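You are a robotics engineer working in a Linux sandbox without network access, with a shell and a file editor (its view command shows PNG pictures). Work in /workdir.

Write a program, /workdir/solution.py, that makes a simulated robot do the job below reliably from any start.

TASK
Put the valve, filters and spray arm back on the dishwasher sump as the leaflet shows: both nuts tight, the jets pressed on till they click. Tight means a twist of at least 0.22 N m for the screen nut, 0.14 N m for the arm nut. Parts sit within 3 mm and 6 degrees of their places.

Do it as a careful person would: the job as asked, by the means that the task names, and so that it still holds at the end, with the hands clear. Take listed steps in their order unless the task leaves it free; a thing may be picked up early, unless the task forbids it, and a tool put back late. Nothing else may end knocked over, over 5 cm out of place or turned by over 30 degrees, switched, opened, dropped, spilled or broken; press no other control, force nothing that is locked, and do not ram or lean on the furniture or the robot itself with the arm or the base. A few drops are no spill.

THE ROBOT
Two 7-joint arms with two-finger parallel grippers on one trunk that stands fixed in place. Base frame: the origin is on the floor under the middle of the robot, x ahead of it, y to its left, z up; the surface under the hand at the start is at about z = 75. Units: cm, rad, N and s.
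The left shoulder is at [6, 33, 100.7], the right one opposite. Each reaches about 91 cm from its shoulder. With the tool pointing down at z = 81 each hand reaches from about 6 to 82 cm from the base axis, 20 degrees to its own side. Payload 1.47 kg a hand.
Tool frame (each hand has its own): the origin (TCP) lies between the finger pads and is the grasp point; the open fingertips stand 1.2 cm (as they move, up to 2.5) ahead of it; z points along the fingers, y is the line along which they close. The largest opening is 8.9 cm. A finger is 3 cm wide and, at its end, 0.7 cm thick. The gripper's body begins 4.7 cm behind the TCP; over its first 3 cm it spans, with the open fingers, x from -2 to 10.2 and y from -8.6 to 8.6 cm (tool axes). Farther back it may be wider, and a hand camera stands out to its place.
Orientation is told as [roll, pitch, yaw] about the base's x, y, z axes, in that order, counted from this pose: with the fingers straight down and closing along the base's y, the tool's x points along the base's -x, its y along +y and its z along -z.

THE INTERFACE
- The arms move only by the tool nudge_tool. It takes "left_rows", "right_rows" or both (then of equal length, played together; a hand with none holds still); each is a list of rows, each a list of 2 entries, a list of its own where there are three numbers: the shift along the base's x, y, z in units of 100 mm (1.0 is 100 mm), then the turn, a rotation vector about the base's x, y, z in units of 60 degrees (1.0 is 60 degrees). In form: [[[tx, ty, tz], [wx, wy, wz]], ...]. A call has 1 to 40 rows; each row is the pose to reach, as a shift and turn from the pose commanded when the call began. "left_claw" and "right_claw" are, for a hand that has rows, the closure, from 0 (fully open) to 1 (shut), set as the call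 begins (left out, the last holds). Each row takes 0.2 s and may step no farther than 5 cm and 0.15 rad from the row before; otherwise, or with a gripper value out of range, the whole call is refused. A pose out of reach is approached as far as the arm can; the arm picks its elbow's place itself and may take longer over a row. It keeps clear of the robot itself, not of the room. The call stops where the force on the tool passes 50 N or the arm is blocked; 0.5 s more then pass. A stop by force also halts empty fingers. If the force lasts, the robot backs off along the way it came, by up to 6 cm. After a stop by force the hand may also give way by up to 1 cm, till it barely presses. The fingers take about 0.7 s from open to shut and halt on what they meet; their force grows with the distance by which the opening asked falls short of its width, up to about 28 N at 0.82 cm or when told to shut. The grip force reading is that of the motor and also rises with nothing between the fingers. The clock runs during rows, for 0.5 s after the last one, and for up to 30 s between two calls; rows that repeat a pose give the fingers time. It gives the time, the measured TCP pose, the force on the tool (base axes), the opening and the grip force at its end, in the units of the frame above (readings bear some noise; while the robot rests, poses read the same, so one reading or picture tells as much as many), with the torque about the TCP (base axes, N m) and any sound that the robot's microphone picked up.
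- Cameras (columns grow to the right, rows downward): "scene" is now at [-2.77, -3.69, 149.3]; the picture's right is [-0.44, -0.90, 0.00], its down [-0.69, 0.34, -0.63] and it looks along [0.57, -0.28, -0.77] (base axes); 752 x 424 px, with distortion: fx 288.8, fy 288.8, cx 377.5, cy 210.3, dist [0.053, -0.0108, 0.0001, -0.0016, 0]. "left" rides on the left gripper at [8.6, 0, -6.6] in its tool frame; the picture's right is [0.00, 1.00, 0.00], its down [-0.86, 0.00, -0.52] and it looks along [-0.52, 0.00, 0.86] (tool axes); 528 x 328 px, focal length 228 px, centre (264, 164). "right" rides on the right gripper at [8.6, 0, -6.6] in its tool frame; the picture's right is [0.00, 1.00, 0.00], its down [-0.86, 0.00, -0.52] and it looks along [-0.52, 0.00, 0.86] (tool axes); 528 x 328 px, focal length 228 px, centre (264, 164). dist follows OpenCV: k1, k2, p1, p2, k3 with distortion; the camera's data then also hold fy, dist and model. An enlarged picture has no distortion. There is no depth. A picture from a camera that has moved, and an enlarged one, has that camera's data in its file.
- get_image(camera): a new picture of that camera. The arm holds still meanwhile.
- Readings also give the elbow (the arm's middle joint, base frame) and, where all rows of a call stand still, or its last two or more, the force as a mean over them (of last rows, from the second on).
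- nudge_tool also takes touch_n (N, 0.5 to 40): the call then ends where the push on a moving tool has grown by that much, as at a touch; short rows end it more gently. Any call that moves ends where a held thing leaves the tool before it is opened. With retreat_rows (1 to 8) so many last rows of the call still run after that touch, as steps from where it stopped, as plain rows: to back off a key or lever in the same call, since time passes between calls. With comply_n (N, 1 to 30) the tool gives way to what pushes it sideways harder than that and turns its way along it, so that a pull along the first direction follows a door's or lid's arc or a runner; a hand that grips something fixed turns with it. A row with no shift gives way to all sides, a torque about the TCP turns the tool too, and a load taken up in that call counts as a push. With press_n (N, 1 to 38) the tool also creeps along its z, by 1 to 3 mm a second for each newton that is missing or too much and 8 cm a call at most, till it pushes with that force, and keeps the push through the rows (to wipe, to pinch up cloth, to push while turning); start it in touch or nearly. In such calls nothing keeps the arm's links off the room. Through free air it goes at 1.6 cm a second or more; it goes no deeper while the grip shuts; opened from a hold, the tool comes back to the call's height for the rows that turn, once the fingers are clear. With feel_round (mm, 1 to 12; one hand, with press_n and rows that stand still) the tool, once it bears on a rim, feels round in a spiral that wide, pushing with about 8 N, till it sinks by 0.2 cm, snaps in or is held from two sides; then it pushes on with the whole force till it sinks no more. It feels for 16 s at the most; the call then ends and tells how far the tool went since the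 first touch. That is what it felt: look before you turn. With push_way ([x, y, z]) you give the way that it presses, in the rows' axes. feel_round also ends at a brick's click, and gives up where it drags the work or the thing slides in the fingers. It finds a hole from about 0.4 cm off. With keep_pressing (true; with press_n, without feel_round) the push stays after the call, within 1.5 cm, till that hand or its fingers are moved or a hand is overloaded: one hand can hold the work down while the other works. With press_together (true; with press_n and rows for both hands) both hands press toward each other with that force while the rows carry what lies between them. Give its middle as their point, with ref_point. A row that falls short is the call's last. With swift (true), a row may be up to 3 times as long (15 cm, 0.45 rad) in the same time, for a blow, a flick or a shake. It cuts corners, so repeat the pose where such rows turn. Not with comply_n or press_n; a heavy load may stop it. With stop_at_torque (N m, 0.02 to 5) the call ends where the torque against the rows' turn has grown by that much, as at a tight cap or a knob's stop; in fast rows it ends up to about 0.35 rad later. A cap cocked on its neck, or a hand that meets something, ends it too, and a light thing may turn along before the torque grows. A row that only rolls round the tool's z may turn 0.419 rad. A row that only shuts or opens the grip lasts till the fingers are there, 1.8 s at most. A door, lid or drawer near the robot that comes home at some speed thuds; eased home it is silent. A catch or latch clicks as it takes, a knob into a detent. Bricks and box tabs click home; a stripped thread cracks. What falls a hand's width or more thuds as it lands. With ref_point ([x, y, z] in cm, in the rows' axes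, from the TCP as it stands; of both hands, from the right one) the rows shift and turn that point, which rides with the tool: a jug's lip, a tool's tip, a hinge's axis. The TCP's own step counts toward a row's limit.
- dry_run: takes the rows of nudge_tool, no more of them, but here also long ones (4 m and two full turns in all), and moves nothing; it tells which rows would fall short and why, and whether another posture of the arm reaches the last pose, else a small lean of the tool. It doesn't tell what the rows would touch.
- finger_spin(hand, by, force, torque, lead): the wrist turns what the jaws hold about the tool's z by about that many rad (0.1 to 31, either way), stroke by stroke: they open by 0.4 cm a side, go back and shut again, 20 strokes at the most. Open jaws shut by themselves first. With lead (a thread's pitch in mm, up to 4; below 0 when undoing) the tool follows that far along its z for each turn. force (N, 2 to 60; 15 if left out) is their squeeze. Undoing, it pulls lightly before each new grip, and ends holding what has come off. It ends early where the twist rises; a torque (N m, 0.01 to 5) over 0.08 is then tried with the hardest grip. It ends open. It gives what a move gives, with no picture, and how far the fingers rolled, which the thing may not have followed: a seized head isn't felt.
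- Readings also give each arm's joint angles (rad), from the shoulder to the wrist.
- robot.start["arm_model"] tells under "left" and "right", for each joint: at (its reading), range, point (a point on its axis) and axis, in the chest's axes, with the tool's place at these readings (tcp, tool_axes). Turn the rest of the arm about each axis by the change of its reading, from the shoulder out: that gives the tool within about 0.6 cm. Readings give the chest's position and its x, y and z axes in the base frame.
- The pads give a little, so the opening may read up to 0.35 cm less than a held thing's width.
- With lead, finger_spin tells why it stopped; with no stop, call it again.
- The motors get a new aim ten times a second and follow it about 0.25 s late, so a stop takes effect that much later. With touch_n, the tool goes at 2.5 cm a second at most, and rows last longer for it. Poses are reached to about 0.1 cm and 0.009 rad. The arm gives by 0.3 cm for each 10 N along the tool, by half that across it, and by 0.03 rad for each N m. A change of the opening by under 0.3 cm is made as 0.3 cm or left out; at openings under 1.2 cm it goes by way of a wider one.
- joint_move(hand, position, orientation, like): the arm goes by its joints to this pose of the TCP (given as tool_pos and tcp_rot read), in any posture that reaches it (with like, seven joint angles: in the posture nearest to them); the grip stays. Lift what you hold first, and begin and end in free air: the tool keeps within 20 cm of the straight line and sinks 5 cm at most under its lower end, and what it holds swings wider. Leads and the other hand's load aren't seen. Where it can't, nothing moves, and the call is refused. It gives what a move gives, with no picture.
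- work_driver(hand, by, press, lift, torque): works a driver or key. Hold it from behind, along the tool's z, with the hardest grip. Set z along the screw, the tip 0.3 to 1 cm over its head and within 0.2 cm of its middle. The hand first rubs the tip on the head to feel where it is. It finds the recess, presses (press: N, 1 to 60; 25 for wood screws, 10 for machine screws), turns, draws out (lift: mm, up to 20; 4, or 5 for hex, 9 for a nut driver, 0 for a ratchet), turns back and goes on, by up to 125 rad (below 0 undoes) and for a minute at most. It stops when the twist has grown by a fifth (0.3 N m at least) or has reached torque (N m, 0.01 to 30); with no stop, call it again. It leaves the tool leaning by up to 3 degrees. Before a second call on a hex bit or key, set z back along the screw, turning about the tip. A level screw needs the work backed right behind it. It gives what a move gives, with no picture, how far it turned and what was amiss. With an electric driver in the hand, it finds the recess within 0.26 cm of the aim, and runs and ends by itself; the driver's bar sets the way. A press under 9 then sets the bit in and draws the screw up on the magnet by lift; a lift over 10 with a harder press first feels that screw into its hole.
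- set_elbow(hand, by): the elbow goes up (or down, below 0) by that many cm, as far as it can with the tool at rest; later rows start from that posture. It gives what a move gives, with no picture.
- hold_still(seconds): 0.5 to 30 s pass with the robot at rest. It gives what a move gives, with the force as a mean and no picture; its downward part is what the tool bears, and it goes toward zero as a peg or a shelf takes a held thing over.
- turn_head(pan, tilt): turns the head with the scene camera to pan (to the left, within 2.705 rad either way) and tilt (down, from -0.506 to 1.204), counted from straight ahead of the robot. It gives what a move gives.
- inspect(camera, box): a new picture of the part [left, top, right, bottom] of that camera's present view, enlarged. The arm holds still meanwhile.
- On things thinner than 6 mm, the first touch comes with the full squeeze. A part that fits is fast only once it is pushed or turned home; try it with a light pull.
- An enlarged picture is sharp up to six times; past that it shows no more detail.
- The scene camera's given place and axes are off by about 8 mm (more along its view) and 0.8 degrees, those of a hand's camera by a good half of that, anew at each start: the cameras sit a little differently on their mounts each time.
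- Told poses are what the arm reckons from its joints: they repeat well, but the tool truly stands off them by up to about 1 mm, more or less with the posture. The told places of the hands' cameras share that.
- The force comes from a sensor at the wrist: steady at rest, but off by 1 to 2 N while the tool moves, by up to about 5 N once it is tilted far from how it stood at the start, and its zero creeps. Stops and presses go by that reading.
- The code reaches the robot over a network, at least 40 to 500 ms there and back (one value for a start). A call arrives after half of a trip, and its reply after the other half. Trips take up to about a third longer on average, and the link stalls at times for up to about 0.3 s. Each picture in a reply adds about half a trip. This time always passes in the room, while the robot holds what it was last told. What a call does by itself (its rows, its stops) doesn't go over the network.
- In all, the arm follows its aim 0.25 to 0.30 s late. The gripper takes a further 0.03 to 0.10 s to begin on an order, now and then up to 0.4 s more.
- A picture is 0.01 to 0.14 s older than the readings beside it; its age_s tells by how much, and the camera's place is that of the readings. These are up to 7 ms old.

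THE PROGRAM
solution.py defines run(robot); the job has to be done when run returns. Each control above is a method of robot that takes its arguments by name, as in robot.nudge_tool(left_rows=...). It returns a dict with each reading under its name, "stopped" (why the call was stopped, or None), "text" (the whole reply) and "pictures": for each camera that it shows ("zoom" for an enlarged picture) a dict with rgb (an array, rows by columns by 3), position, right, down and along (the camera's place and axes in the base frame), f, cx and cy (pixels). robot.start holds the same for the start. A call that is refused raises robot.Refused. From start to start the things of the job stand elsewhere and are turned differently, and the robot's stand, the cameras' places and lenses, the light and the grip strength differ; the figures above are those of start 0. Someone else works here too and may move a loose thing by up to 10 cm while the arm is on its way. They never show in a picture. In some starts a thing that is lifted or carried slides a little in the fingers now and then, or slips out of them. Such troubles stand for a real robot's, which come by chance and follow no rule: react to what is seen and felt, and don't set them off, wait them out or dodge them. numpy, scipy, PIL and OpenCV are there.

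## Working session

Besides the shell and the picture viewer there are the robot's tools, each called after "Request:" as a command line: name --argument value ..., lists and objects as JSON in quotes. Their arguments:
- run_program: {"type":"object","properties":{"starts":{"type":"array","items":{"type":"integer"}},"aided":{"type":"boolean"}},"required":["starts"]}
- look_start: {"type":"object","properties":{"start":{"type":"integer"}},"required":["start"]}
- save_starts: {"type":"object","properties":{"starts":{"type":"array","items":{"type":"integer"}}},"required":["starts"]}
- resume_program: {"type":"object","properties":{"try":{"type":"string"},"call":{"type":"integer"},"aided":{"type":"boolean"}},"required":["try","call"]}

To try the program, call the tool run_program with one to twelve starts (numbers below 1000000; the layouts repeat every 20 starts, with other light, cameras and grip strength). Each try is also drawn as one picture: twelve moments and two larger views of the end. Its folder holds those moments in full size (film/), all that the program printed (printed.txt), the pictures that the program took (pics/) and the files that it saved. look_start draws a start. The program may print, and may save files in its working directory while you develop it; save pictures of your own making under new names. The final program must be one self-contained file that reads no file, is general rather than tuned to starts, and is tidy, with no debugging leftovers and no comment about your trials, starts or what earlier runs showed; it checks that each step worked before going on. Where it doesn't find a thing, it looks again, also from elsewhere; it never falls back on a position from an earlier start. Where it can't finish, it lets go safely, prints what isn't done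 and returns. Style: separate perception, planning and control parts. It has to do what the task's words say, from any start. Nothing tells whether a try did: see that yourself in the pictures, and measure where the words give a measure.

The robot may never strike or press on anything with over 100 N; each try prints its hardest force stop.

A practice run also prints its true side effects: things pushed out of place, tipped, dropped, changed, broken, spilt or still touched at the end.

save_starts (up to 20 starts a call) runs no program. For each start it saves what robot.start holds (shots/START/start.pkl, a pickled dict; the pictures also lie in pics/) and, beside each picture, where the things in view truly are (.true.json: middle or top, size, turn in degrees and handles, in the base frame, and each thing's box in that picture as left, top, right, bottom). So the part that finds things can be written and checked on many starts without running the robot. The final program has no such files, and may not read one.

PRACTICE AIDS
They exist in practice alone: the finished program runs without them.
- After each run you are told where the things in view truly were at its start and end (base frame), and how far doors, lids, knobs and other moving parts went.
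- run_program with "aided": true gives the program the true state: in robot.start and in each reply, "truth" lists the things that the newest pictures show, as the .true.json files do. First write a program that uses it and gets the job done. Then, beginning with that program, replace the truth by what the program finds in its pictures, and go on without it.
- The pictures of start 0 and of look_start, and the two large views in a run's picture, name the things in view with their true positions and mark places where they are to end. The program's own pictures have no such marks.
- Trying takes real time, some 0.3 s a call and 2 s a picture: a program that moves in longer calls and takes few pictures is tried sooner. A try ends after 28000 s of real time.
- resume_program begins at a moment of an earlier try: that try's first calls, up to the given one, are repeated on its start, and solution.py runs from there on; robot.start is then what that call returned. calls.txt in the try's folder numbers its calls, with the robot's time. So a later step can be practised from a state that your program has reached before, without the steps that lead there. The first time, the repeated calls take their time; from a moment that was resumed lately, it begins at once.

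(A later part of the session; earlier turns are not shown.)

```bash
cd /workdir && for s in 15 16; do echo == $s; awk '/take second jet/{f=1} f' runs/029_start$s/log.txt | cut -c1-190 | head -90; done
```

```text
== 15
[739] take second jet
[739] turn_to spray arm
[743]   fit074 measure_turn sump q 0.80 d [ 0.07 -0.03  0.  ] at [ 64.49 -34.99  75.02] yaw 0.0 tilt 0.0
[743]   fit075 measure_turn spray arm q 0.53 d [-0.11 -0.    0.  ] at [ 64.37 -35.    84.07] yaw -0.4 tilt 0.0
[752]      close_on -> None [ 64.47 -35.05  86.85] [  0.   0. 180.] F [0.4 0.5 0.1] w 5.19
[752]         truth spray jet [ 64.5 -22.2  86.5] -37.0 1
[764]   fit076 measure_turn sump q 0.77 d [ 0.08 -0.04  0.  ] at [ 64.51 -35.    75.02] yaw 0.1 tilt 0.0
[764]   fit077 measure_turn spray arm q 0.59 d [-0.03  0.03  0.  ] at [ 64.45 -34.97  84.07] yaw -90.1 tilt 0.0
[775]      close_on -> None [ 64.49 -35.01  86.78] [ -0.  -0. -90.] F [0.4 0.7 0.1] w 5.19
[775]         truth spray jet [ 77.4 -35.1  86.5] -127.0 1
[781]   fit078 measure_turn sump q 0.78 d [ 0.09 -0.04  0.  ] at [ 64.52 -35.    75.02] yaw 0.0 tilt 0.0
[781]   fit079 measure_turn spray arm q 0.53 d [ 0.01 -0.03  0.  ] at [ 64.48 -35.03  84.07] yaw 179.7 tilt 0.0
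[786]   fit080 measure_turn sump q 0.79 d [ 0.06 -0.05  0.  ] at [ 64.48 -35.01  75.02] yaw 0.1 tilt 0.0
[786]   fit081 measure_turn spray arm q 0.49 d [-0.01 -0.05  0.  ] at [ 64.47 -35.05  84.07] yaw 179.9 tilt 0.0
[786] pick jet
[791]   fit082 pick jet q 0.80 d [ 0.13 -0.1   0.  ] at [ 34.93 -24.26  75.  ] yaw 180.0 tilt 0.0
[797]   fit083 pick jet q 0.80 d [0.06 0.   0.  ] at [ 35.   -24.26  75.  ] yaw 180.0 tilt 0.0
[799]      close_on -> None [ 34.9  -24.33  77.79] [  -0.   -0. -180.] F [0.3 0.7 0. ] w 2.01
[799]   fit084 grip jet q 0.66 d [ 0.06 -0.04  0.01] at [ 34.99 -24.3   75.01] yaw 180.0 tilt 0.2
[799] press_on second jet
[804]   fit085 grip jet q 0.63 d [0.   0.1  0.01] at [ 51.65 -34.9   87.95] yaw -89.9 tilt 0.2
[804]   fit086 sight spray arm q 0.54 d [ 0.02 -0.05  0.  ] at [ 64.49 -35.04  84.07] yaw 179.7 tilt 0.0
[807]         truth spray jet [ 77.2 -34.4  87.4] -125.0 3
[820]      press -> False [ 51.7  -34.98  87.95] [  0.  -1. -90.] F [ 0.   0.7 15.6] w 2.01
[820]         truth spray jet [ 51.3 -34.8  89. ] -95.0 28
[820]         truth spray jet [ 77.3 -33.9  86.5] -123.0 1
[825]   fit087 grip jet q 0.34 d [ 0.01 -0.43 -0.15] at [ 51.67 -35.51  87.81] yaw -89.9 tilt 1.0
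[825]   fit088 grip jet q 0.34 d [ 0.01 -0.38 -0.32] at [ 51.67 -35.51  87.82] yaw -89.9 tilt 0.9
[825]   fit089 grip jet q 0.74 d [0.01 0.02 0.02] at [ 51.67 -35.15  88.27] yaw -89.9 tilt 27.9
[825]   fit090 sight spray arm q 0.50 d [ 0.02 -0.11  0.  ] at [ 64.49 -35.11  84.07] yaw -176.3 tilt 0.0
[830]   fit091 grip jet q 0.75 d [-0.16 -0.03 -0.  ] at [ 51.49 -34.98  87.98] yaw -134.6 tilt 0.2
[830]   fit092 grip jet q 0.75 d [-0.21 -0.08 -0.7 ] at [ 51.49 -34.98  88.01] yaw -134.6 tilt 0.2
[830]   fit093 grip jet q 0.75 d [-0.22 -0.09 -0.18] at [ 51.5  -34.97  87.98] yaw -134.6 tilt 0.7
[830]   fit094 sight spray arm q 0.56 d [0.   0.12 0.  ] at [ 64.48 -34.88  84.07] yaw -175.1 tilt 0.0
[830]         truth spray jet [ 52.  -36.   87.2] -139.0 0
[833]         truth spray jet [ 51.9 -36.1  86.3] -140.0 0
[833]         truth spray jet [ 77.1 -34.   87.4] -123.0 3
[835]         truth spray jet [ 51.7 -36.1  88.7] -140.0 4
[841]   fit095 grip jet q 0.72 d [ 0.06  0.02 -0.05] at [ 51.73 -34.92  87.94] yaw -89.9 tilt 3.6
[841]   fit096 grip jet q 0.72 d [ 0.05 -0.19 -0.43] at [ 51.73 -34.91  87.96] yaw -89.9 tilt 3.7
[841]   fit097 sight spray arm q 0.66 d [0.01 0.18 0.  ] at [ 64.49 -34.82  84.07] yaw -175.7 tilt 0.0
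[841]         truth spray jet [ 52.  -35.7  87.5] -95.0 1
[844]         truth spray jet [ 51.7 -35.8  86.4] -95.0 1
[850]         truth spray jet [ 77.1 -34.2  87.6] -124.0 4
[858]      press -> False [ 51.63 -37.05  87.82] [  1.  31. -89.] F [-0.1  0.3 17.5] w 2.01
[858]         truth spray jet [ 51.3 -35.8  88.9] -95.0 1
[858]         truth spray jet [ 77.3 -34.3  86.5] -125.0 1
[863]   fit098 grip jet q 0.72 d [ 0.02 -0.    0.19] at [ 51.66 -34.89  88.17] yaw -89.8 tilt 0.7
[863]   fit099 sight spray arm q 0.51 d [ 0.09 -0.16  0.  ] at [ 64.57 -35.16  84.07] yaw -178.0 tilt 0.0
[863]         truth spray jet [ 52.  -35.6  87.2] -95.0 1
[866]         truth spray jet [ 51.9 -35.6  86.5] -95.0 1
[868]         truth spray jet [ 51.7 -35.6  88.7] -95.0 1
[868]         truth spray jet [ 77.4 -34.8  86.5] -127.0 1
[870] !! SETBACK the second jet doesn't snap on
[870] recover
[870] set_down
[870]         truth spray jet [ 35.2 -24.2  77.9] 173.0 31
[876]         truth spray jet [ 35.2 -24.3  76.2] 173.0 31
[879]      through [ 34.94 -24.25  78.09] F [ 0.2  0.6 -0.2] w 2.01 ['stopped in row 13 (right hand): TOUCH']
[879]      sink -> 0.79 [ 34.94 -24.25  78.09] [  0.   0. 180.] F [ 0.2  0.6 -0.2] w 2.01
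[879]         truth spray jet [ 34.7 -24.2  75.7] 179.0 0
[906]   fit100 follow_sump sump q 0.63 d [-0.09  0.08  0.  ] at [ 64.34 -34.88  75.02] yaw 0.5 tilt 0.0
[909]   fit101 follow_sump sump q 0.79 d [ 0.06 -0.03  0.  ] at [ 64.49 -34.99  75.02] yaw 0.1 tilt 0.0
[909]   search jet 0.41 [ 34.5  -24.23  75.  ] tilt 0
[909] take second jet
[909] turn_to spray arm
[914]   fit102 measure_turn sump q 0.78 d [ 0.06 -0.03  0.  ] at [ 64.48 -34.99  75.02] yaw 0.1 tilt 0.0
[914]   fit103 measure_turn spray arm q 0.50 d [-0.01 -0.01  0.  ] at [ 64.47 -35.01  84.07] yaw -178.8 tilt 0.0
[914] pick jet
[920]   fit104 pick jet q 0.83 d [0.11 0.01 0.  ] at [ 34.61 -24.22  75.  ] yaw 180.0 tilt 0.0
[926]   fit105 pick jet q 0.80 d [-0.   -0.01  0.  ] at [ 34.61 -24.23  75.  ] yaw 180.0 tilt 0.0
[928]      close_on -> None [ 34.54 -24.28  77.78] [   0.   -0. -180.] F [ 0.2  0.3 -0.1] w 2.01
[928]   fit106 grip jet q 0.66 d [-0.   -0.04  0.  ] at [ 34.61 -24.26  75.  ] yaw 180.0 tilt 0.2
[928] press_on second jet
[934]   fit107 grip jet q 0.63 d [-0.04  0.11  0.01] at [ 51.66 -35.15  87.98] yaw -89.8 tilt 0.1
[934]   fit108 sight spray arm q 0.55 d [ 0.01 -0.06  0.  ] at [ 64.48 -35.06  84.07] yaw -179.1 tilt 0.0
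[934]         truth spray jet [ 52.  -35.2  87.4] -90.0 0
[937]         truth spray jet [ 77.2 -34.9  87.4] -127.0 3
[946]      press [ 51.63 -35.27  87.71] F [-0.9  0.4 10.3] w 2.01 ['heard: snap']
[946]      press -> True [ 51.63 -35.27  87.71] [  1.  -0. -90.] F [-0.9  0.4 10.3] w 2.01
[946]         truth spray jet [ 51.6 -35.2  86.6] -90.0 0
[953]   fit109 confirm jet q 0.79 d [-0.11  0.15  0.02] at [ 51.58 -35.11  85.72] yaw -89.9 tilt 0.0
[953] finish
[953] turn_to spray arm
[957]   fit110 measure_turn sump q 0.78 d [ 0.08 -0.02  0.  ] at [ 64.51 -34.98  75.02] yaw 0.1 tilt 0.0
[957]   fit111 measure_turn spray arm q 0.49 d [-0.09 -0.01  0.  ] at [ 64.38 -35.01  84.07] yaw -179.3 tilt 0.0
[960] end
== 16
[827] take second jet
[827] turn_to spray arm
[832]   fit088 measure_turn sump q 0.76 d [ 0.08 -0.04  0.  ] at [ 69.61 -24.92  75.05] yaw 0.1 tilt 0.0
[832]   fit089 measure_turn spray arm q 0.49 d [-0.19  0.04  0.  ] at [ 69.45 -24.9   84.07] yaw 0.1 tilt 0.0
[842]      close_on -> None [ 69.69 -24.93  86.92] [   0.   -0. -180.] F [ 0.1 -0.6  0.5] w 5.2
[842]         truth spray jet [ 69.5 -37.9  86.5] -12.0 1
[855]   fit090 measure_turn sump q 0.78 d [ 0.09 -0.03  0.  ] at [ 69.62 -24.91  75.05] yaw 0.1 tilt 0.0
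[855]   fit091 measure_turn spray arm q 0.58 d [-0.03 -0.    0.  ] at [ 69.62 -24.94  84.07] yaw 89.9 tilt 0.0
[867]      close_on -> None [ 69.62 -24.94  86.85] [ 0.  0. 90.] F [-3.3 -0.3  1.1] w 5.2
[867]         truth spray jet [ 82.4 -25.   86.5] 79.0 0
[873]   fit092 measure_turn sump q 0.70 d [ 0.08 -0.02  0.  ] at [ 69.61 -24.9   75.05] yaw 0.1 tilt 0.0
[873]   fit093 measure_turn spray arm q 0.59 d [-0.07  0.08  0.  ] at [ 69.58 -24.86  84.07] yaw -179.9 tilt 0.0
[880]   fit094 measure_turn sump q 0.77 d [ 0.09 -0.02  0.  ] at [ 69.62 -24.9   75.05] yaw 0.1 tilt 0.0
[880]   fit095 measure_turn spray arm q 0.46 d [-0.05  0.05  0.  ] at [ 69.6  -24.88  84.07] yaw -179.5 tilt 0.0
[880] pick jet
[886]   fit096 pick jet q 0.82 d [0.1  0.23 0.  ] at [ 28.6  -25.02  75.  ] yaw 180.0 tilt 0.0
[893]   fit097 pick jet q 0.77 d [0.02 0.01 0.  ] at [ 28.62 -25.    75.  ] yaw 180.0 tilt 0.0
[895]      close_on -> None [ 28.59 -25.02  77.78] [  0.   0. 180.] F [ 0.2 -0.2  0.4] w 2.01
[895]   fit098 grip jet q 0.65 d [0.08 0.1  0.07] at [ 28.68 -24.92  75.07] yaw -180.0 tilt 0.1
[895] press_on second jet
[902]   fit099 grip jet q 0.62 d [0.03 0.11 0.01] at [ 56.86 -24.92  87.92] yaw -89.9 tilt 0.2
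[902]   fit100 sight spray arm q 0.58 d [-0.08 -0.03  0.  ] at [ 69.56 -24.96  84.07] yaw 179.9 tilt 0.0
[904]         truth spray jet [ 82.2 -24.9  87.4] 79.0 3
[912]         truth spray jet [ 56.7 -24.7  86. ] 20.0 26
[922]      press -> False [ 56.64 -24.73  87.72] [  1.   0. -90.] F [ 0.   0.1 17.8] w 1.97
[922]         truth spray jet [ 56.1 -24.9  89. ] 19.0 21
[922]         truth spray jet [ 82.4 -24.6  86.5] 81.0 1
[926]         truth spray jet [ 57.  -25.1  89.1] 18.0 21
[928]   fit101 grip jet q 0.34 d [0.01 0.19 0.19] at [ 56.92 -24.91  88.17] yaw -89.9 tilt 1.8
[928]   fit102 grip jet q 0.72 d [0.02 0.04 0.04] at [ 56.92 -25.19  88.38] yaw -89.8 tilt 20.5
[928]   fit103 sight spray arm q 0.59 d [-0.1  -0.02  0.  ] at [ 69.55 -24.95  84.07] yaw -178.7 tilt 0.0
[931]         truth spray jet [ 56.8 -25.1  88.9] 4.0 0
[931]   fit104 grip jet q 0.72 d [-0.07  0.12  0.14] at [ 56.77 -24.92  88.12] yaw -104.8 tilt 0.2
[931]   fit105 sight spray arm q 0.65 d [-0.1   0.11  0.  ] at [ 69.55 -24.83  84.07] yaw -178.2 tilt 0.0
[931]         truth spray jet [ 57.1 -25.3  87.6] 4.0 1
[934]         truth spray jet [ 56.7 -25.3  86.4] 4.0 2
[937]         truth spray jet [ 82.2 -24.6  87.4] 80.0 3
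[944]         truth spray jet [ 56.7 -25.4  86.1] 4.0 2
[953]      press -> False [ 56.45 -25.96  87.77] [   1.   21. -105.] F [ 0.  -0.2 18.3] w 1.97
[953]         truth spray jet [ 56.2 -25.3  89. ] 3.0 2
[958]   fit106 grip jet q 0.71 d [0.12 0.04 0.29] at [ 56.97 -24.94  88.17] yaw -89.7 tilt 1.5
[958]   fit107 grip jet q 0.71 d [0.12 0.26 0.68] at [ 56.97 -24.94  88.16] yaw -89.7 tilt 1.5
[958]   fit108 grip jet q 0.71 d [0.12 0.17 0.31] at [ 56.97 -24.94  88.17] yaw -89.7 tilt 1.7
[958]   fit109 sight spray arm q 0.73 d [-0.06  0.06  0.  ] at [ 69.59 -24.87  84.07] yaw -178.1 tilt 0.0
[973]      press -> False [ 56.64 -26.04  87.84] [  1.  22. -90.] F [ 0.   0.1 15.3] w 1.97
[978]   fit110 grip jet q 0.69 d [-0.01  0.11  0.11] at [ 56.84 -24.95  88.1 ] yaw -89.7 tilt 0.2
[978]   fit111 sight spray arm q 0.73 d [-0.05  0.12  0.  ] at [ 69.59 -24.81  84.07] yaw -177.7 tilt 0.0
[981]         truth spray jet [ 82.2 -25.2  87.4] 75.0 3
[997]      press -> False [ 56.69 -25.99  87.87] [  1.  22. -90.] F [ 0.6 -0.2 17.3] w 1.97
[1001] !! SETBACK the second jet doesn't snap on
[1001] recover
[1001] set_down
[1001]         truth spray jet [ 28.5 -25.   78. ] -73.0 17
[1007]         truth spray jet [ 28.6 -25.   76. ] -73.0 17
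[1011]      through [ 28.61 -25.01  77.74] F [ 0.3 -0.6  1.4] w 1.97 ['stopped in row 16 (right hand): TOUCH']
[1011]      sink -> 0.44 [ 28.61 -25.01  77.74] [   0.    0. -180.] F [ 0.3 -0.6  1.4] w 1.97
[1040]   fit112 follow_sump sump q 0.63 d [-0.05 -0.07  0.  ] at [ 69.49 -24.95  75.05] yaw 0.2 tilt 0.0
[1043]   fit113 follow_sump sump q 0.69 d [ 0.1  -0.03  0.  ] at [ 69.63 -24.91  75.05] yaw 0.0 tilt 0.0
[1043]   search jet 0.39 [ 28.39 -25.11  75.  ] tilt 0
[1043] take second jet
[1043] turn_to spray arm
[1048]   fit114 measure_turn sump q 0.69 d [ 0.1  -0.01  0.  ] at [ 69.63 -24.89  75.05] yaw 0.0 tilt 0.0
[1048]   fit115 measure_turn spray arm q 0.47 d [-0.05  0.01  0.  ] at [ 69.6  -24.93  84.07] yaw 179.7 tilt 0.0
[1048] pick jet
[1054]   fit116 pick jet q 0.81 d [0.13 0.15 0.  ] at [ 28.52 -24.96  75.  ] yaw 180.0 tilt 0.0
[1061]   fit117 pick jet q 0.77 d [0.01 0.03 0.  ] at [ 28.53 -24.93  75.  ] yaw 180.0 tilt 0.0
[1063]      close_on -> None [ 28.46 -24.97  77.76] [  0.   0. 180.] F [ 0.7 -0.1  0.8] w 1.97
[1063]   fit118 grip jet q 0.63 d [0.07 0.08 0.04] at [ 28.59 -24.88  75.04] yaw -180.0 tilt 0.2
[1063] press_on second jet
[1070]   fit119 grip jet q 0.59 d [ 0.05  0.06 -0.04] at [ 56.91 -24.81  87.95] yaw -89.6 tilt 0.1
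[1070]   fit120 sight spray arm q 0.61 d [-0.07 -0.05  0.  ] at [ 69.58 -24.99  84.07] yaw 179.2 tilt 0.0
[1083]      press [ 56.69 -24.84  87.72] F [-1.  -0.1 10.7] w 1.97 ['heard: snap']
[1083]      press -> True [ 56.69 -24.84  87.72] [  1.   0. -90.] F [-1.  -0.1 10.7] w 1.97
[1083]         truth spray jet [ 82.3 -25.3  86.7] 74.0 0
[1090]   fit121 confirm jet q 0.74 d [-0.11  0.07  0.02] at [ 56.67 -24.74  85.72] yaw -89.8 tilt 0.0
[1090] finish
[1090] turn_to spray arm
[1094]   fit122 measure_turn sump q 0.74 d [ 0.1  -0.03  0.  ] at [ 69.63 -24.91  75.05] yaw 0.1 tilt 0.0
[1094]   fit123 measure_turn spray arm q 0.47 d [-0.16  0.01  0.  ] at [ 69.49 -24.93  84.07] yaw 179.3 tilt 0.0
[1098] end
```

```bash
cd /workdir && awk '$1>803 && $1<822' runs/029_start15/trace.txt | cut -c1-170; echo; awk '$1>901 && $1<923' runs/029_start16/trace.txt | cut -c1-170; echo; awk '$1>933 && $1<948' runs/029_start15/trace.txt | cut -c1-170;  echo; awk '$1>1069 && $1<1085' runs/029_start16/trace.txt | cut -c1-170
```

```text
804.3 through 1 51.705 -35.055 90.76 -0.035 -0.015 -0.03 -0.189 -0.173 0.014 0.1 0.6 -0.3 2.01
806.5 settle 1 51.936 -35.04 89.459 -0.016 0.07 -0.029 0.089 -0.286 -0.1 0.3 0.4 0.3 2.01
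807.4 settle 1 51.936 -35.04 89.459 0.044 -0.05 0.001 -0.028 0.458 -0.108 0.3 0.4 -0.1 2.01
809.6 press_on 1 51.597 -35.039 88.259 0.083 0.009 0.181 -0.027 -0.0 -0.046 1.5 0.3 2.9 2.01
810.8 press 1 51.651 -35.044 88.059 0.039 0.024 0.361 -0.027 0.114 -0.047 -0.9 0.5 5.6 2.01
812.0 press 1 51.597 -35.039 87.859 0.113 0.019 0.531 -0.141 -0.0 -0.103 -2.5 0.2 11.1 2.01
813.2 press 1 51.471 -35.048 87.659 0.229 0.068 0.651 -0.14 -0.287 0.015 -0.2 0.4 11.1 2.01
814.4 press 1 51.448 -35.048 87.459 0.242 0.008 0.701 -0.025 -0.344 0.016 0.8 1.1 10.5 2.01
815.5 press 1 51.471 -35.017 87.259 0.239 0.027 0.731 -0.025 -0.344 0.13 0.5 0.8 10.7 2.01
816.7 press 1 51.48 -34.999 87.059 0.24 0.039 0.901 -0.025 -0.344 0.016 -2.9 0.5 15.3 2.01
817.9 press 1 51.336 -34.994 86.942 0.384 0.034 1.018 0.09 -0.458 0.017 -1.9 0.2 16.7 2.01
819.1 press 1 51.237 -35.003 86.888 0.453 0.023 1.072 0.033 -0.687 -0.038 2.0 0.7 14.8 2.01
820.3 press 1 51.313 -34.99 86.748 0.387 0.01 1.202 0.033 -0.573 0.075 0.0 0.7 15.6 2.01

901.5 through 1 56.951 -25.104 90.75 -0.031 0.044 -0.06 -0.052 -0.229 -0.068 0.3 -0.2 0.2 2.01
903.8 settle 1 57.058 -24.971 89.457 0.022 -0.029 -0.017 0.005 -0.229 -0.068 0.1 -0.3 0.3 2.01
906.2 press_on 1 56.716 -24.972 88.257 0.024 0.062 0.203 0.121 0.0 0.448 2.3 0.1 3.2 2.01
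907.6 press 1 56.815 -24.954 88.057 -0.055 0.094 0.353 0.12 0.287 0.391 -3.5 -0.7 9.6 2.01
908.9 press 1 56.653 -24.972 87.857 0.087 0.132 0.523 0.121 -0.057 0.39 -0.3 -0.3 8.8 2.01
910.2 press 1 56.635 -24.972 87.657 0.135 0.182 0.543 0.121 -0.114 0.505 -0.3 -0.1 9.6 2.01
911.6 press 1 56.617 -24.963 87.457 0.113 0.143 0.533 0.121 0.058 0.448 -0.6 -0.3 9.5 2.01
912.9 press 1 56.585 -24.963 87.257 0.135 0.163 0.693 0.293 -0.171 0.505 -3.0 -0.5 12.5 2.01
914.3 press 1 56.446 -24.972 87.057 0.244 0.172 0.863 0.293 -0.343 0.504 -1.5 -0.1 14.7 2.01
915.6 press 1 56.374 -24.963 86.895 0.296 0.163 0.985 0.408 -0.458 0.389 -0.2 -0.1 15.2 2.01
917.0 press 1 56.36 -24.954 86.755 0.31 0.164 1.075 0.293 -0.515 0.389 -2.4 -0.3 19.0 1.97
918.4 press 1 56.248 -24.954 86.787 0.402 0.184 1.053 0.293 -0.63 0.389 1.4 -0.3 13.8 1.97
919.7 press 1 56.306 -24.954 86.587 0.344 0.164 1.213 0.408 -0.572 0.503 -2.0 0.2 18.8 1.97
921.1 press 1 56.212 -24.931 86.609 0.438 0.201 1.141 0.351 -0.744 0.388 -0.1 -0.8 17.4 1.97
922.5 press 1 56.203 -24.954 86.569 0.437 0.224 1.151 0.409 -0.744 0.502 0.0 0.1 17.8 1.97

933.6 through 1 51.698 -35.337 90.75 0.032 0.007 0.0 0.224 0.115 0.08 0.5 0.4 0.1 2.01
935.7 settle 1 51.964 -35.315 89.456 0.076 0.005 -0.026 0.046 0.0 0.08 0.2 0.3 0.0 2.01
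936.7 settle 1 51.964 -35.315 89.456 -0.014 0.085 0.014 0.046 0.0 0.08 0.3 0.3 -0.1 2.01
938.9 press_on 1 51.624 -35.322 88.256 0.026 0.012 0.084 0.046 0.0 0.08 0.6 0.6 2.1 2.01
940.1 press 1 51.638 -35.309 88.056 -0.008 -0.011 0.214 0.046 0.0 0.08 -0.4 0.4 3.4 2.01
941.3 press 1 51.606 -35.304 87.856 0.054 0.034 0.344 0.046 -0.114 0.08 -0.5 0.6 5.7 2.01
942.5 press 1 51.57 -35.291 87.656 0.07 0.001 0.384 0.047 -0.172 0.081 -1.1 0.2 7.6 2.01
943.6 press 1 51.507 -35.295 87.456 0.133 -0.015 0.534 0.047 -0.172 0.081 -0.2 0.8 7.6 2.01
944.8 press 1 51.485 -35.273 87.256 0.135 -0.017 0.674 -0.01 -0.401 0.024 -0.6 0.4 10.8 2.01
946.0 press 1 51.444 -35.268 87.056 0.186 -0.002 0.654 -0.01 -0.458 0.024 -0.9 0.4 10.3 2.01

1069.8 through 1 56.937 -25.001 90.73 0.013 0.041 0.02 0.155 0.0 0.219 0.4 -0.4 0.3 1.97
1072.1 settle 1 57.037 -24.904 89.438 0.013 -0.026 0.022 -0.055 -0.0 0.104 0.6 -0.1 0.2 1.97
1074.4 press_on 1 56.695 -24.901 88.238 0.015 0.061 0.102 -0.055 -0.0 0.219 -0.1 -0.4 3.0 1.97
1075.8 press 1 56.664 -24.914 88.038 0.066 0.024 0.202 -0.055 -0.115 0.219 -0.2 0.0 4.1 1.97
1077.1 press 1 56.628 -24.91 87.838 0.082 0.06 0.352 -0.055 -0.229 0.104 -0.4 -0.3 6.9 1.97
1078.4 press 1 56.583 -24.919 87.638 0.127 0.049 0.472 -0.054 -0.287 0.219 0.0 0.1 7.8 1.97
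1079.8 press 1 56.556 -24.91 87.438 0.174 0.01 0.552 0.06 -0.286 0.218 -1.9 0.2 10.6 1.97
1081.1 press 1 56.443 -24.896 87.238 0.267 0.026 0.712 -0.054 -0.688 0.104 2.1 -0.3 9.9 1.97
1082.6 press 1 56.511 -24.905 87.038 0.179 0.065 0.682 0.061 -0.63 0.218 -1.0 -0.1 10.7 1.97
```

```bash
cd /workdir && grep -h -E "press_on|press ->|grip jet|pick jet q|close_on.*w (2.0|1.9)" runs/029_start{15,16}/log.txt | cut -c1-150 | head -60; for d in runs/02[89]_start*; do echo $d $(grep -c "press_on" $d/log.txt) $(awk '/press_on/{f=1} f&&/press ->/{printf "%s ",$4}' $d/log.txt); done
```

```text
[118]      close_on -> None [ 29.93 -43.85  78.7 ] [ -0.   0. 180.] F [0.1 0.1 0.3] w 1.95
[474]      press -> True [ 64.42 -35.    89.66] [  -0.    1. -180.] F [0.  0.4 0. ] w 3.6
[709]   fit068 pick jet q 0.85 d [0.09 0.01 0.  ] at [ 45.47 -40.61  75.  ] yaw 180.0 tilt 0.0
[715]   fit069 pick jet q 0.84 d [-0.01  0.01  0.  ] at [ 45.46 -40.61  75.  ] yaw 180.0 tilt 0.0
[717]      close_on -> None [ 45.49 -40.53  77.85] [   0.   -0. -180.] F [0.3 0.6 0.3] w 1.95
[717]   fit070 grip jet q 0.70 d [-0.06  0.12 -0.05] at [ 45.41 -40.5   74.95] yaw 180.0 tilt 0.2
[717] press_on first jet
[722]   fit071 grip jet q 0.65 d [-0.02  0.13  0.06] at [ 51.56 -34.94  87.95] yaw -90.2 tilt 0.0
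[733]      press -> True [ 51.63 -34.97  87.8 ] [  1.  -0. -90.] F [1.4 0.4 6.4] w 1.95
[791]   fit082 pick jet q 0.80 d [ 0.13 -0.1   0.  ] at [ 34.93 -24.26  75.  ] yaw 180.0 tilt 0.0
[797]   fit083 pick jet q 0.80 d [0.06 0.   0.  ] at [ 35.   -24.26  75.  ] yaw 180.0 tilt 0.0
[799]      close_on -> None [ 34.9  -24.33  77.79] [  -0.   -0. -180.] F [0.3 0.7 0. ] w 2.01
[799]   fit084 grip jet q 0.66 d [ 0.06 -0.04  0.01] at [ 34.99 -24.3   75.01] yaw 180.0 tilt 0.2
[799] press_on second jet
[804]   fit085 grip jet q 0.63 d [0.   0.1  0.01] at [ 51.65 -34.9   87.95] yaw -89.9 tilt 0.2
[820]      press -> False [ 51.7  -34.98  87.95] [  0.  -1. -90.] F [ 0.   0.7 15.6] w 2.01
[825]   fit087 grip jet q 0.34 d [ 0.01 -0.43 -0.15] at [ 51.67 -35.51  87.81] yaw -89.9 tilt 1.0
[825]   fit088 grip jet q 0.34 d [ 0.01 -0.38 -0.32] at [ 51.67 -35.51  87.82] yaw -89.9 tilt 0.9
[825]   fit089 grip jet q 0.74 d [0.01 0.02 0.02] at [ 51.67 -35.15  88.27] yaw -89.9 tilt 27.9
[830]   fit091 grip jet q 0.75 d [-0.16 -0.03 -0.  ] at [ 51.49 -34.98  87.98] yaw -134.6 tilt 0.2
[830]   fit092 grip jet q 0.75 d [-0.21 -0.08 -0.7 ] at [ 51.49 -34.98  88.01] yaw -134.6 tilt 0.2
[830]   fit093 grip jet q 0.75 d [-0.22 -0.09 -0.18] at [ 51.5  -34.97  87.98] yaw -134.6 tilt 0.7
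[841]   fit095 grip jet q 0.72 d [ 0.06  0.02 -0.05] at [ 51.73 -34.92  87.94] yaw -89.9 tilt 3.6
[841]   fit096 grip jet q 0.72 d [ 0.05 -0.19 -0.43] at [ 51.73 -34.91  87.96] yaw -89.9 tilt 3.7
[858]      press -> False [ 51.63 -37.05  87.82] [  1.  31. -89.] F [-0.1  0.3 17.5] w 2.01
[863]   fit098 grip jet q 0.72 d [ 0.02 -0.    0.19] at [ 51.66 -34.89  88.17] yaw -89.8 tilt 0.7
[920]   fit104 pick jet q 0.83 d [0.11 0.01 0.  ] at [ 34.61 -24.22  75.  ] yaw 180.0 tilt 0.0
[926]   fit105 pick jet q 0.80 d [-0.   -0.01  0.  ] at [ 34.61 -24.23  75.  ] yaw 180.0 tilt 0.0
[928]      close_on -> None [ 34.54 -24.28  77.78] [   0.   -0. -180.] F [ 0.2  0.3 -0.1] w 2.01
[928]   fit106 grip jet q 0.66 d [-0.   -0.04  0.  ] at [ 34.61 -24.26  75.  ] yaw 180.0 tilt 0.2
[928] press_on second jet
[934]   fit107 grip jet q 0.63 d [-0.04  0.11  0.01] at [ 51.66 -35.15  87.98] yaw -89.8 tilt 0.1
[946]      press -> True [ 51.63 -35.27  87.71] [  1.  -0. -90.] F [-0.9  0.4 10.3] w 2.01
[124]      close_on -> None [ 43.17 -10.87  78.73] [   0.   -0. -180.] F [ 0.1 -0.3  0.4] w 1.97
[486]      press -> True [ 69.59 -25.01  89.61] [   0.    1. -179.] F [0.  0.  0.5] w 3.57
[579]      press -> True [ 69.52 -25.05  88.71] [  -0.    0. -180.] F [ 0.3 -0.3  1. ] w 5.2
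[616]      press -> True [ 69.58 -25.    89.7 ] [  0.   0. 180.] F [ 0.  -0.3  0.2] w 3.6
[791]   fit082 pick jet q 0.84 d [0.13 0.11 0.  ] at [ 38.16 -35.39  75.  ] yaw 180.0 tilt 0.0
[798]   fit083 pick jet q 0.84 d [0.   0.02 0.  ] at [ 38.16 -35.37  75.  ] yaw 180.0 tilt 0.0
[800]      close_on -> None [ 38.17 -35.43  77.78] [  0.   0. 180.] F [ 0.6 -0.3  0.5] w 1.97
[800]   fit084 grip jet q 0.68 d [0.05 0.06 0.03] at [ 38.2  -35.33  75.03] yaw -180.0 tilt 0.0
[800] press_on first jet
[806]   fit085 grip jet q 0.62 d [ 0.03  0.08 -0.02] at [ 56.84 -24.88  87.91] yaw -89.7 tilt 0.3
[820]      press -> True [ 56.68 -24.89  87.72] [  1.   1. -90.] F [-1.5 -0.3 10.2] w 1.97
[886]   fit096 pick jet q 0.82 d [0.1  0.23 0.  ] at [ 28.6  -25.02  75.  ] yaw 180.0 tilt 0.0
[893]   fit097 pick jet q 0.77 d [0.02 0.01 0.  ] at [ 28.62 -25.    75.  ] yaw 180.0 tilt 0.0
[895]      close_on -> None [ 28.59 -25.02  77.78] [  0.   0. 180.] F [ 0.2 -0.2  0.4] w 2.01
[895]   fit098 grip jet q 0.65 d [0.08 0.1  0.07] at [ 28.68 -24.92  75.07] yaw -180.0 tilt 0.1
[895] press_on second jet
[902]   fit099 grip jet q 0.62 d [0.03 0.11 0.01] at [ 56.86 -24.92  87.92] yaw -89.9 tilt 0.2
[922]      press -> False [ 56.64 -24.73  87.72] [  1.   0. -90.] F [ 0.   0.1 17.8] w 1.97
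[928]   fit101 grip jet q 0.34 d [0.01 0.19 0.19] at [ 56.92 -24.91  88.17] yaw -89.9 tilt 1.8
[928]   fit102 grip jet q 0.72 d [0.02 0.04 0.04] at [ 56.92 -25.19  88.38] yaw -89.8 tilt 20.5
[931]   fit104 grip jet q 0.72 d [-0.07  0.12  0.14] at [ 56.77 -24.92  88.12] yaw -104.8 tilt 0.2
[953]      press -> False [ 56.45 -25.96  87.77] [   1.   21. -105.] F [ 0.  -0.2 18.3] w 1.97
[958]   fit106 grip jet q 0.71 d [0.12 0.04 0.29] at [ 56.97 -24.94  88.17] yaw -89.7 tilt 1.5
[958]   fit107 grip jet q 0.71 d [0.12 0.26 0.68] at [ 56.97 -24.94  88.16] yaw -89.7 tilt 1.5
[958]   fit108 grip jet q 0.71 d [0.12 0.17 0.31] at [ 56.97 -24.94  88.17] yaw -89.7 tilt 1.7
[973]      press -> False [ 56.64 -26.04  87.84] [  1.  22. -90.] F [ 0.   0.1 15.3] w 1.97
[978]   fit110 grip jet q 0.69 d [-0.01  0.11  0.11] at [ 56.84 -24.95  88.1 ] yaw -89.7 tilt 0.2
runs/028_start1 2 True True
runs/028_start10 2 True True
runs/028_start11 2 True True
runs/028_start12 2 True True
runs/028_start2 2 True True
runs/028_start3 2 True True
runs/028_start4 2 True True
runs/028_start7 0
runs/028_start8 2 True True
runs/028_start9 2 True True
runs/029_start13 2 True True
runs/029_start14 2 True True
runs/029_start15 3 True False False True
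runs/029_start16 3 True False False False False True
runs/029_start17 2 True True
runs/029_start18 2 True True
runs/029_start19 2 True True
runs/029_start7 2 True True
```

```bash
cd /workdir && cat dev/jetlib.py | head -80; ls -la dev/x1[0-3].py; cat dev/x13.py | head -70; ls runs
```

```text
def pickjet(H,xy,tips=.3):
    H.move(shifted(H.aim,(0,0,96-H.aim[2,3])),opening=3.6)
    sw(H,tool_pose((*xy,96))); H.move(tool_pose((*xy,83)))
    jet=Thing(JET,level(*xy,75)); v=H.look(jet.middle,2.2); jet=fit(jet,[v],[1,1,.05,0,0,0]); print('jet',jet.place,jet.quality)
    g=tool_pose((*jet.place[:2],75+tips+fingertip(2)))
    H.move(shifted(g,(0,0,2))); H.move(g,1,touch_n=5); H.set_opening(0); say(H,'grip')
    grip=inverse(H.pose)@jet.pose
    H.shift((0,0,15)); return grip
def hover(H,grip,arm,side,tag,yaw=np.pi):
    peg=apply(arm.pose,(side*PEG,0,PEG_TOP))
    goal=tool_pose((0,0,0),yaw); goal=shifted(goal,peg+[0,0,1.6]-(goal@grip)[:3,3])
    sw(H,shifted(goal,(0,0,3))); H.move(goal)
    jet=Thing(JET,H.pose@grip); v=H.look([jet.middle,peg,apply(arm.pose,(side*10,0,1.6))],1.2)
    j2=fit(jet,[v],[.3,.1,.03,0,.02,0],axes=H.pose[:3,:3]); print('in hand',j2.place-jet.place,tilt_of(j2.pose),j2.quality)
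    a2=fit(arm,[v],[.15,.1,.05,0,0,.06],[j2],pivot=arm.place); peg=apply(a2.pose,(side*PEG,0,PEG_TOP)); print('peg',peg,a2.quality)
    snap(tag,v,[j2,a2])
    return inverse(H.pose)@j2.pose,a2,peg

def see_arm(H,arm,grip,side=-1,tag=None,play=[.1,.1,.1,.03,.05,.08]):
    jet=Thing(JET,H.pose@grip)
    v=H.look([apply(arm.pose,(side*14,0,1.6)),apply(arm.pose,(side*7,0,1.6))],2)
    a=fit(arm,[v],play,[jet],pivot=arm.place,axes=arm.pose[:3,:3])
    if tag: snap(tag,v,[jet,a])
    return a
def rep(H,a,grip,tag,side=-1):
    peg=apply(a.pose,(side*PEG,0,PEG_TOP)); e=Rotation.from_matrix(a.pose[:3,:3]).as_euler('xyz',degrees=True)
    print(tag,'jet-peg',((H.pose@grip)[:3,3]-peg).round(2),'rpy',e.round(1),'q%.2f'%a.quality,'F',H.force,'T',H.torque,'snap' if 'snap' in H.reply['text'] else '')
-rw-r--r-- 1 agent agent 1170 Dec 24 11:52 dev/x10.py
-rw-r--r-- 1 agent agent 1977 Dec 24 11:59 dev/x11.py
-rw-r--r-- 1 agent agent 1487 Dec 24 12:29 dev/x12.py
-rw-r--r-- 1 agent agent  618 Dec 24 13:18 dev/x13.py

def run(robot):
    H=Hand(robot); park_left_arm(robot)
    H.shift(max(0,112-H.aim[2,3])*UP,4); H.swing(tool_pose((45,-30,100),1.5*np.pi))
    for w in (6.0,3.5):
        H.set_opening(w); H.set_opening(w); w=H.opening; line=f'w {w}:'
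        for d in (0.5,0.9,1.2,1.5,1.8,2.1,2.4,2.7,3.0,3.3,3.6,3.9,4.2):
            x=50.03-d-w/2
            H.through([tool_pose((x,-30,75+7+fingertip(w)),1.5*np.pi)]); H.settle(H.aim)
            H.sink(75.3+fingertip(w),0.3,2.0); line+=f' {d}:{6.15-(H.pose[2,3]-fingertip(w)-75):.2f}'
            H.through([tool_pose((x,-30,75+7+fingertip(w)),1.5*np.pi)])
        print(line)
002_start1
003_start5
004_start5
005_start5
006_start5
007_start5
008_start5
009_start5
010_start5
011_start5
012_start5
013_start0
013_start1
013_start10
013_start11
013_start2
013_start3
013_start4
013_start5
013_start6
013_start7
013_start8
013_start9
014_start5
015_start5
016_start5
017_start5
018_start5
019_start5
020_start5
021_start5
022_start0
022_start1
022_start2
022_start3
022_start4
022_start5
022_start6
022_start7
022_start8
022_start9
023_start10
023_start11
023_start12
023_start13
023_start14
023_start15
023_start16
023_start17
023_start18
023_start19
024_start1
024_start5
025_start19
026_start1
026_start5
027_start0
027_start1
027_start5
027_start6
028_start1
028_start10
028_start11
028_start12
028_start2
028_start3
028_start4
028_start7
028_start8
028_start9
029_start13
029_start14
029_start15
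029_start16
029_start17
029_start18
029_start19
029_start7
```

```bash
cd /workdir && cat > dev/st2.py <<'E'
import sys,glob,re,numpy as np
np.set_printoptions(precision=2,suppress=True,linewidth=220)
for d in sorted(sum([glob.glob(f'runs/{r}_start*') for r in sys.argv[1:]],[])):
    L=[l.split() for l in open(d+'/trace.txt')]
    for i,l in enumerate(L):
        if l[1]=='press_on' and L[i-1][1]=='settle':
            top=float(L[i-1][5])-.2
            seq=[l]
            for m in L[i+1:]:
                if m[1]!='press': break
                seq.append(m)
            print(d[5:],l[0].ljust(7),' '.join(f"{top-float(m[5])-float(m[8]):.2f}/{float(m[14]):.0f}" for m in seq))
E
python3 dev/st2.py 027 028 029
```

```text
Traceback (most recent call last):
  File "/workdir/dev/st2.py", line 4, in <module>
    L=[l.split() for l in open(d+'/trace.txt')]
                          ~~~~^^^^^^^^^^^^^^^^
FileNotFoundError: [Errno 2] No such file or directory: 'runs/027_start0/trace.txt'
```

```bash
cd /workdir && python3 dev/st2.py 028 029; cat dev/x10.py dev/x11.py; cat runs/020_start5/printed.txt | cut -c1-160 | head -50
```

```text
028_start1 796.1   0.64/6
028_start1 805.5   0.83/4 0.91/7 1.04/8 1.11/10 1.35/7
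028_start1 937.9   0.87/3 0.96/4 1.04/8 1.13/8 1.22/10 1.27/11 1.53/10
028_start10 749.3   0.86/4 0.90/5 1.02/9 1.13/11 1.34/7
028_start10 837.2   0.85/3 0.93/6 0.98/7 1.11/10 1.18/10 1.40/9
028_start11 755.5   0.83/2 0.96/4 0.98/5 1.12/6 1.23/7 1.47/8
028_start11 886.6   0.84/2 0.92/3 0.98/5 1.12/7 1.16/8 1.25/10 1.47/9
028_start12 821.2   0.88/3 0.92/4 1.00/7 1.11/8 1.19/10 1.23/12 1.49/9
028_start12 951.6   0.95/2 1.00/3 1.05/5 1.12/8 1.24/9 1.30/10 1.55/9
028_start2 834.3   0.87/3 0.93/4 1.03/7 1.13/8 1.20/8 1.27/9 1.52/12
028_start2 940.8   0.86/3 0.95/5 1.00/7 1.11/8 1.20/10 1.24/12 1.48/10
028_start3 728.6   0.68/4
028_start3 737.8   0.81/3 0.91/5 0.94/7 1.08/8 1.14/10 1.41/8
028_start3 823.0   0.87/3 0.92/5 0.97/7 1.10/9 1.18/11 1.42/8
028_start4 788.4   0.87/4 0.93/6 0.98/7 1.04/10 1.16/10 1.25/11 1.48/12
028_start4 878.7   0.89/4 0.99/6 1.04/8 1.16/8 1.26/12 1.30/12 1.54/12
028_start8 758.2   0.84/3 0.89/5 0.95/7 1.09/7 1.17/11 1.38/9
028_start8 849.5   0.83/3 0.92/4 0.99/7 1.13/9 1.17/9 1.41/8
028_start9 825.8   0.85/2 1.01/5 1.06/5 1.20/8 1.24/9 1.55/9
028_start9 913.1   0.87/2 1.05/4 1.11/6 1.25/8 1.29/9 1.36/9 1.57/10
029_start13 747.3   0.88/2 0.96/5 1.00/6 1.14/8 1.19/9 1.26/12 1.51/11
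029_start13 839.3   0.81/3 0.86/4 0.94/4 1.07/7 1.14/10 1.18/11 1.42/11
029_start14 788.8   0.79/3 0.88/6 0.93/8 1.03/9 1.13/11 1.18/12 1.40/10
029_start14 879.0   0.81/4 0.85/5 0.95/8 1.03/9 1.14/11 1.17/12 1.40/12
029_start15 726.8   0.91/2 1.00/4 1.07/6 1.18/8 1.24/8 1.49/6
029_start15 809.6   0.82/3 0.84/6 0.87/11 0.95/11 1.10/10 1.27/11 1.30/15 1.30/17 1.30/15 1.31/16
029_start15 835.3   0.71/5
029_start15 846.6   0.82/4 0.88/7 0.89/9 0.93/12 0.98/16 0.98/16 1.00/18 1.01/19 1.01/18 1.01/19 0.99/18
029_start15 867.8   0.65/5
029_start15 938.9   0.92/2 0.99/3 1.06/6 1.22/8 1.27/8 1.33/11 1.55/10
029_start16 812.2   0.90/3 1.02/5 1.07/6 1.13/7 1.23/9 1.28/10 1.54/10
029_start16 906.2   0.80/3 0.85/10 0.88/9 1.06/10 1.27/10 1.31/12 1.34/15 1.38/15 1.43/19 1.42/14 1.46/19 1.51/17 1.54/18
029_start16 936.9   0.97/2 1.09/2 1.14/5 1.18/8 1.22/10 1.26/13 1.28/16 1.28/13 1.31/17 1.31/17 1.32/20 1.31/17 1.32/18
029_start16 964.6   0.95/3 0.99/5 0.99/8 1.03/10 1.06/12 1.09/16 1.09/15
029_start16 983.4   0.96/2 1.03/4 1.06/6 1.07/8 1.10/13 1.19/12 1.20/14 1.22/18 1.22/15 1.24/20 1.23/17
029_start16 1074.4  0.90/3 1.00/4 1.05/7 1.13/8 1.25/11 1.29/10 1.52/11
029_start17 837.7   0.92/1 1.03/3 1.14/5 1.19/7 1.30/8 1.39/10 1.64/10
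029_start17 936.1   0.91/1 1.03/3 1.11/4 1.16/6 1.30/7 1.35/9 1.64/9
029_start18 811.8   0.87/4 0.93/6 0.99/7 1.08/9 1.19/12 1.40/8
029_start18 905.0   0.86/5 0.92/7 1.03/8 1.13/10 1.18/12 1.40/8
029_start19 724.3   0.86/2 0.98/4 1.05/7 1.13/8 1.22/9 1.27/11 1.52/11
029_start19 813.1   0.86/2 0.96/4 1.05/8 1.16/8 1.23/10 1.26/11 1.49/10
029_start7 732.9   0.91/2 1.00/4 1.09/6 1.19/7 1.24/10 1.32/11 1.56/9
029_start7 819.6   0.87/3 1.02/5 1.10/7 1.27/9 1.31/10 1.58/10

def run(robot):
    H=resumed(robot,5)
    grip=pickjet(H,(40.02,-13.1))
    arm=Thing(SPRAY_ARM,level(64.62,-30,84.05))
    grip,arm,peg=hover(H,grip,arm,-1,'hov0',1.5*np.pi)
    kinds={'fast':[(-.07,-1.0)],
           'diag+':[(.2,0),(.2,-.2),(.17,-.4),(.12,-.6),(-.1,-.8),(-.12,-1.0)],
           'diag-':[(-.25,0),(-.27,-.2),(-.29,-.4),(-.3,-.6),(-.12,-.8),(-.12,-1.0)],
           'slow':[(-.02*k,-.2*k) for k in range(6)]}
    for k,name in enumerate(list(kinds)*3):
        path=kinds[name]
        arm=see_arm(H,Thing(SPRAY_ARM,level(64.62,-30,84.05,yaw_of(arm.pose))),grip,play=[.05,.05,.02,0,0,.15]); peg=apply(arm.pose,(-PEG,0,PEG_TOP))
        H.shift(peg+[path[0][0],0,.2]-(H.aim@grip)[:3,3]); H.follow([H.aim]*2); rep(H,arm,grip,f'--- {name}')
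        base=shifted(H.aim,(-path[0][0],0,-.2))
        H.follow([shifted(base,(x,0,z)) for x,z in path]+[shifted(base,(path[-1][0],0,path[-1][1]))]*2)
        a=Thing(SPRAY_ARM,arm.pose@pose((0,0,.1),(0,-.06,0)))
        arm=see_arm(H,a,grip,tag=f'k{k}',play=[.03,.03,.03,.02,.02,.1]); rep(H,arm,grip,f'{((H.pose@grip)[:3,3]-peg).round(2)}')
        H.shift((0,0,1.8),.3)
    tr(robot,'spray arm','spray jet')

def press(robot,H,grip,arm,peg):
    path=[(.22,0),(.22,-.2),(.19,-.4),(.14,-.6),(-.1,-.8),(-.12,-1.0)]
    H.shift(peg+[path[0][0],0,.2]-(H.aim@grip)[:3,3]); H.follow([H.aim]*2); zero=H.force.copy()
    base=shifted(H.aim,(-path[0][0],0,-.2))
    H.follow([shifted(base,(x,0,z)) for x,z in path]+[shifted(base,(path[-1][0],0,path[-1][1]))]*2)
    for i in range(12):
        F=H.force-zero
        say(H,f'{((H.pose@grip)[:3,3]-peg).round(2)}')
        if 'snap' in H.reply['text'] or F[2]>22: break
        d=np.array([.04*F[0]-.05,.04*F[1],-.22])
        H.follow([shifted(H.aim,d/2)]+[shifted(H.aim,d)]*2)
    H.move(shifted(H.pose,(0,0,.85)),.2); say(H,'unload')
    tr(robot,'spray arm','spray jet')
    H.set_opening(3.0); H.shift((0,0,6)); tr(robot,'spray arm','spray jet','dishwasher sump','arm nut')
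def run(robot):
    H=resumed(robot,5)
    grip=pickjet(H,(40.02,-13.1))
    arm=Thing(SPRAY_ARM,level(64.62,-30,84.05))
    grip,arm,peg=hover(H,grip,arm,-1,'hov0',1.5*np.pi)
    press(robot,H,grip,arm,peg)
    H.move(shifted(H.aim,(0,0,97-H.aim[2,3])),opening=7)
    g=tool_pose((64.62,-30,84.6+fingertip(5.1)),np.pi/2*0+np.pi)
    print(H.arm.posture(g),H.arm.posture(tool_pose(g[:3,3],0.01)),H.arm.posture(tool_pose(g[:3,3],-0.01)))
    g=tool_pose((64.62,-30,84.6+fingertip(5.1)),np.pi)
    sw(H,shifted(g,(0,0,9))); H.move(g,1,touch_n=4); H.set_opening(4.6); say(H,'hub')
    H.move(turned(g,(0,0,np.pi/2),g[:3,3])); say(H,'turned'); H.set_opening(7); tr(robot,'spray arm','arm nut')
    H.shift((0,0,7)); g=tool_pose(g[:3,3],np.pi/2); H.move(tool_pose(H.aim[:3,3],np.pi)); H.move(shifted(g,(0,0,7))); H.move(g,1,touch_n=4); H.set_opening(4.6); say(H,'hub')
    H.move(turned(g,(0,0,np.pi/2),g[:3,3])); say(H,'turned'); H.set_opening(7); tr(robot,'spray arm','arm nut')
    H.shift((0,0,7))
    grip=pickjet(H,(45.94,-19.1))
    arm=Thing(SPRAY_ARM,level(64.62,-30,84.05))
    grip,arm,peg=hover(H,grip,arm,-1,'hov1',1.5*np.pi)
    press(robot,H,grip,arm,peg)
jet [ 40.055 -13.123  75.011] 0.8578236103057861
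grip 515.8 [ 40.06 -13.13  77.8 ] F [ 0.1 -0.1  0.6] T [0.03 0.01 0.02] w 1.99 28.1 
in hand [ 0.068 -0.023 -0.022] 0.004578432388303648 0.6929181218147278
peg [ 51.809 -29.95   86.379] 0.6137330532073975
--- fast jet-peg [-0.07  0.    0.24] rpy [ 0.   0.  -0.1] q0.54 F [-0.4  0.   0.4] T [ 0.   -0.07  0.01] 
[-0.06 -0.01 -1.03] jet-peg [-0.11  1.44 -0.73] rpy [ 1.1 -1.7  6.2] q0.41 F [-0.4  0.   0.5] T [ 0.01 -0.07  0.  ] 
--- diag+ jet-peg [ 0.19 -0.05  0.22] rpy [0.  0.  7.1] q0.56 F [-0.1  0.2  0.6] T [-0.02 -0.02  0.  ] 
[-0.1  -0.06 -0.85] jet-peg [-0.  -0.  -0.2] rpy [ 1.4 -3.3  7.1] q0.68 F [-0.8 -0.3  3.2] T [ 0.05 -0.01  0.02] 
--- diag- jet-peg [-0.27 -0.03  0.2 ] rpy [0.  0.  7.8] q0.53 F [-0.1  0.   0.7] T [ 0.02 -0.03 -0.01] 
[-0.06 -0.   -0.87] jet-peg [ 0.03 -0.03 -0.28] rpy [ 0.7 -3.1  7.5] q0.60 F [0.7 0.1 2.9] T [ 0.04 -0.01  0.01] 
--- slow jet-peg [-0.01 -0.07  0.19] rpy [ 0.   0.  10.6] q0.58 F [ 0.  -0.2  0.7] T [ 0.06 -0.01  0.01] 
[-0.02 -0.02 -0.71] jet-peg [-0.05  0.58 -0.06] rpy [ 1.2 -3.3 13.1] q0.70 F [-1.9  0.   8. ] T [-0.01 -0.06  0.04] 
--- fast jet-peg [-0.08 -0.07  0.19] rpy [ 0.   0.  13.6] q0.60 F [0.1 0.2 0.5] T [0.   0.01 0.02] 
[ 0.   -0.02 -0.73] jet-peg [ 0.03  0.31 -0.03] rpy [ 1.1 -3.5 14.9] q0.70 F [-0.7 -0.3  5.2] T [-0.03 -0.02  0.  ] 
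--- diag+ jet-peg [0.26 0.01 0.18] rpy [ 0.   0.  14.6] q0.54 F [0.  0.2 0.5] T [-0.01 -0.01  0.01] 
[-0.1  -0.04 -0.84] jet-peg [-0.02  0.02 -0.17] rpy [ 0.9 -3.4 14.7] q0.68 F [-0.8 -0.2  3.5] T [0.   0.03 0.01] 
--- diag- jet-peg [-0.24 -0.    0.2 ] rpy [ 0.   0.  15.2] q0.53 F [ 0.2 -0.1  0.7] T [0.03 0.02 0.01] 
[-0.04 -0.   -0.86] jet-peg [ 0.04 -0.08 -0.32] rpy [ 1.6 -2.8 14.6] q0.70 F [0.6 0.1 3. ] T [ 0.02 -0.04  0.  ] 
--- slow jet-peg [ 0.01 -0.04  0.22] rpy [ 0.   0.  15.5] q0.57 F [-0.1 -0.1  0.4] T [ 0.05 -0.03  0.01] 
[ 0.01 -0.05 -0.71] jet-peg [-0.09  0.49 -0.12] rpy [ 1.7 -3.1 17.6] q0.71 F [-1.  -0.7  5.2] T [0.01 0.1  0.01] 
--- fast jet-peg [-0.07 -0.03  0.2 ] rpy [ 0.   0.  18.3] q0.56 F [ 0.  -0.2  0.8] T [0.05 0.   0.02] 
[-0.01 -0.07 -0.79] jet-peg [ 0.31 -0.62 -0.06] rpy [ 1.5 -3.8 15.3] q0.68 F [0.6 0.2 4.6] T [0.05 0.   0.02] 
--- diag+ jet-peg [0.16 0.04 0.2 ] rpy [ 0.   0.  15.5] q0.56 F [ 0.1 -0.4  0.4] T [0.09 0.01 0.03] 
[-0.05 -0.07 -0.88] jet-peg [ 0.01 -0.03 -0.3 ] rpy [ 1.6 -3.  15.3] q0.75 F [ 0.4 -0.4  3.3] T [0.1  0.02 0.01] 
--- diag- jet-peg [-0.26 -0.    0.19] rpy [ 0.  0. 18.] q0.56 F [ 0.5 -0.6  0.2] T [0.11 0.07 0.01] 
[-0.09 -0.   -0.91] jet-peg [-0.01  0.06 -0.23] rpy [ 1.4 -3.4 18. ] q0.76 F [-0.2  0.2  3.3] T [-0.02  0.01  0.01] 
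--- slow jet-peg [-0.02 -0.07  0.22] rpy [ 0.   0.  18.5] q0.56 F [ 0.3 -0.1  0.8] T [0.03 0.03 0.02] 
[-0.01 -0.05 -0.71] jet-peg [-0.19  0.57 -0.12] rpy [ 1.8 -3.  21.1] q0.71 F [ 0.  -0.6  5. ] T [ 0.06 -0.06  0.03] 
    [('spray arm', [64.5, -29.9, 85.2], -158.0, 0), ('spray jet', [52.2, -34.2, 87.9], -12.0, 3), ('spray jet', [45.8, -19.1, 75.7], -43.0, 0)]
```

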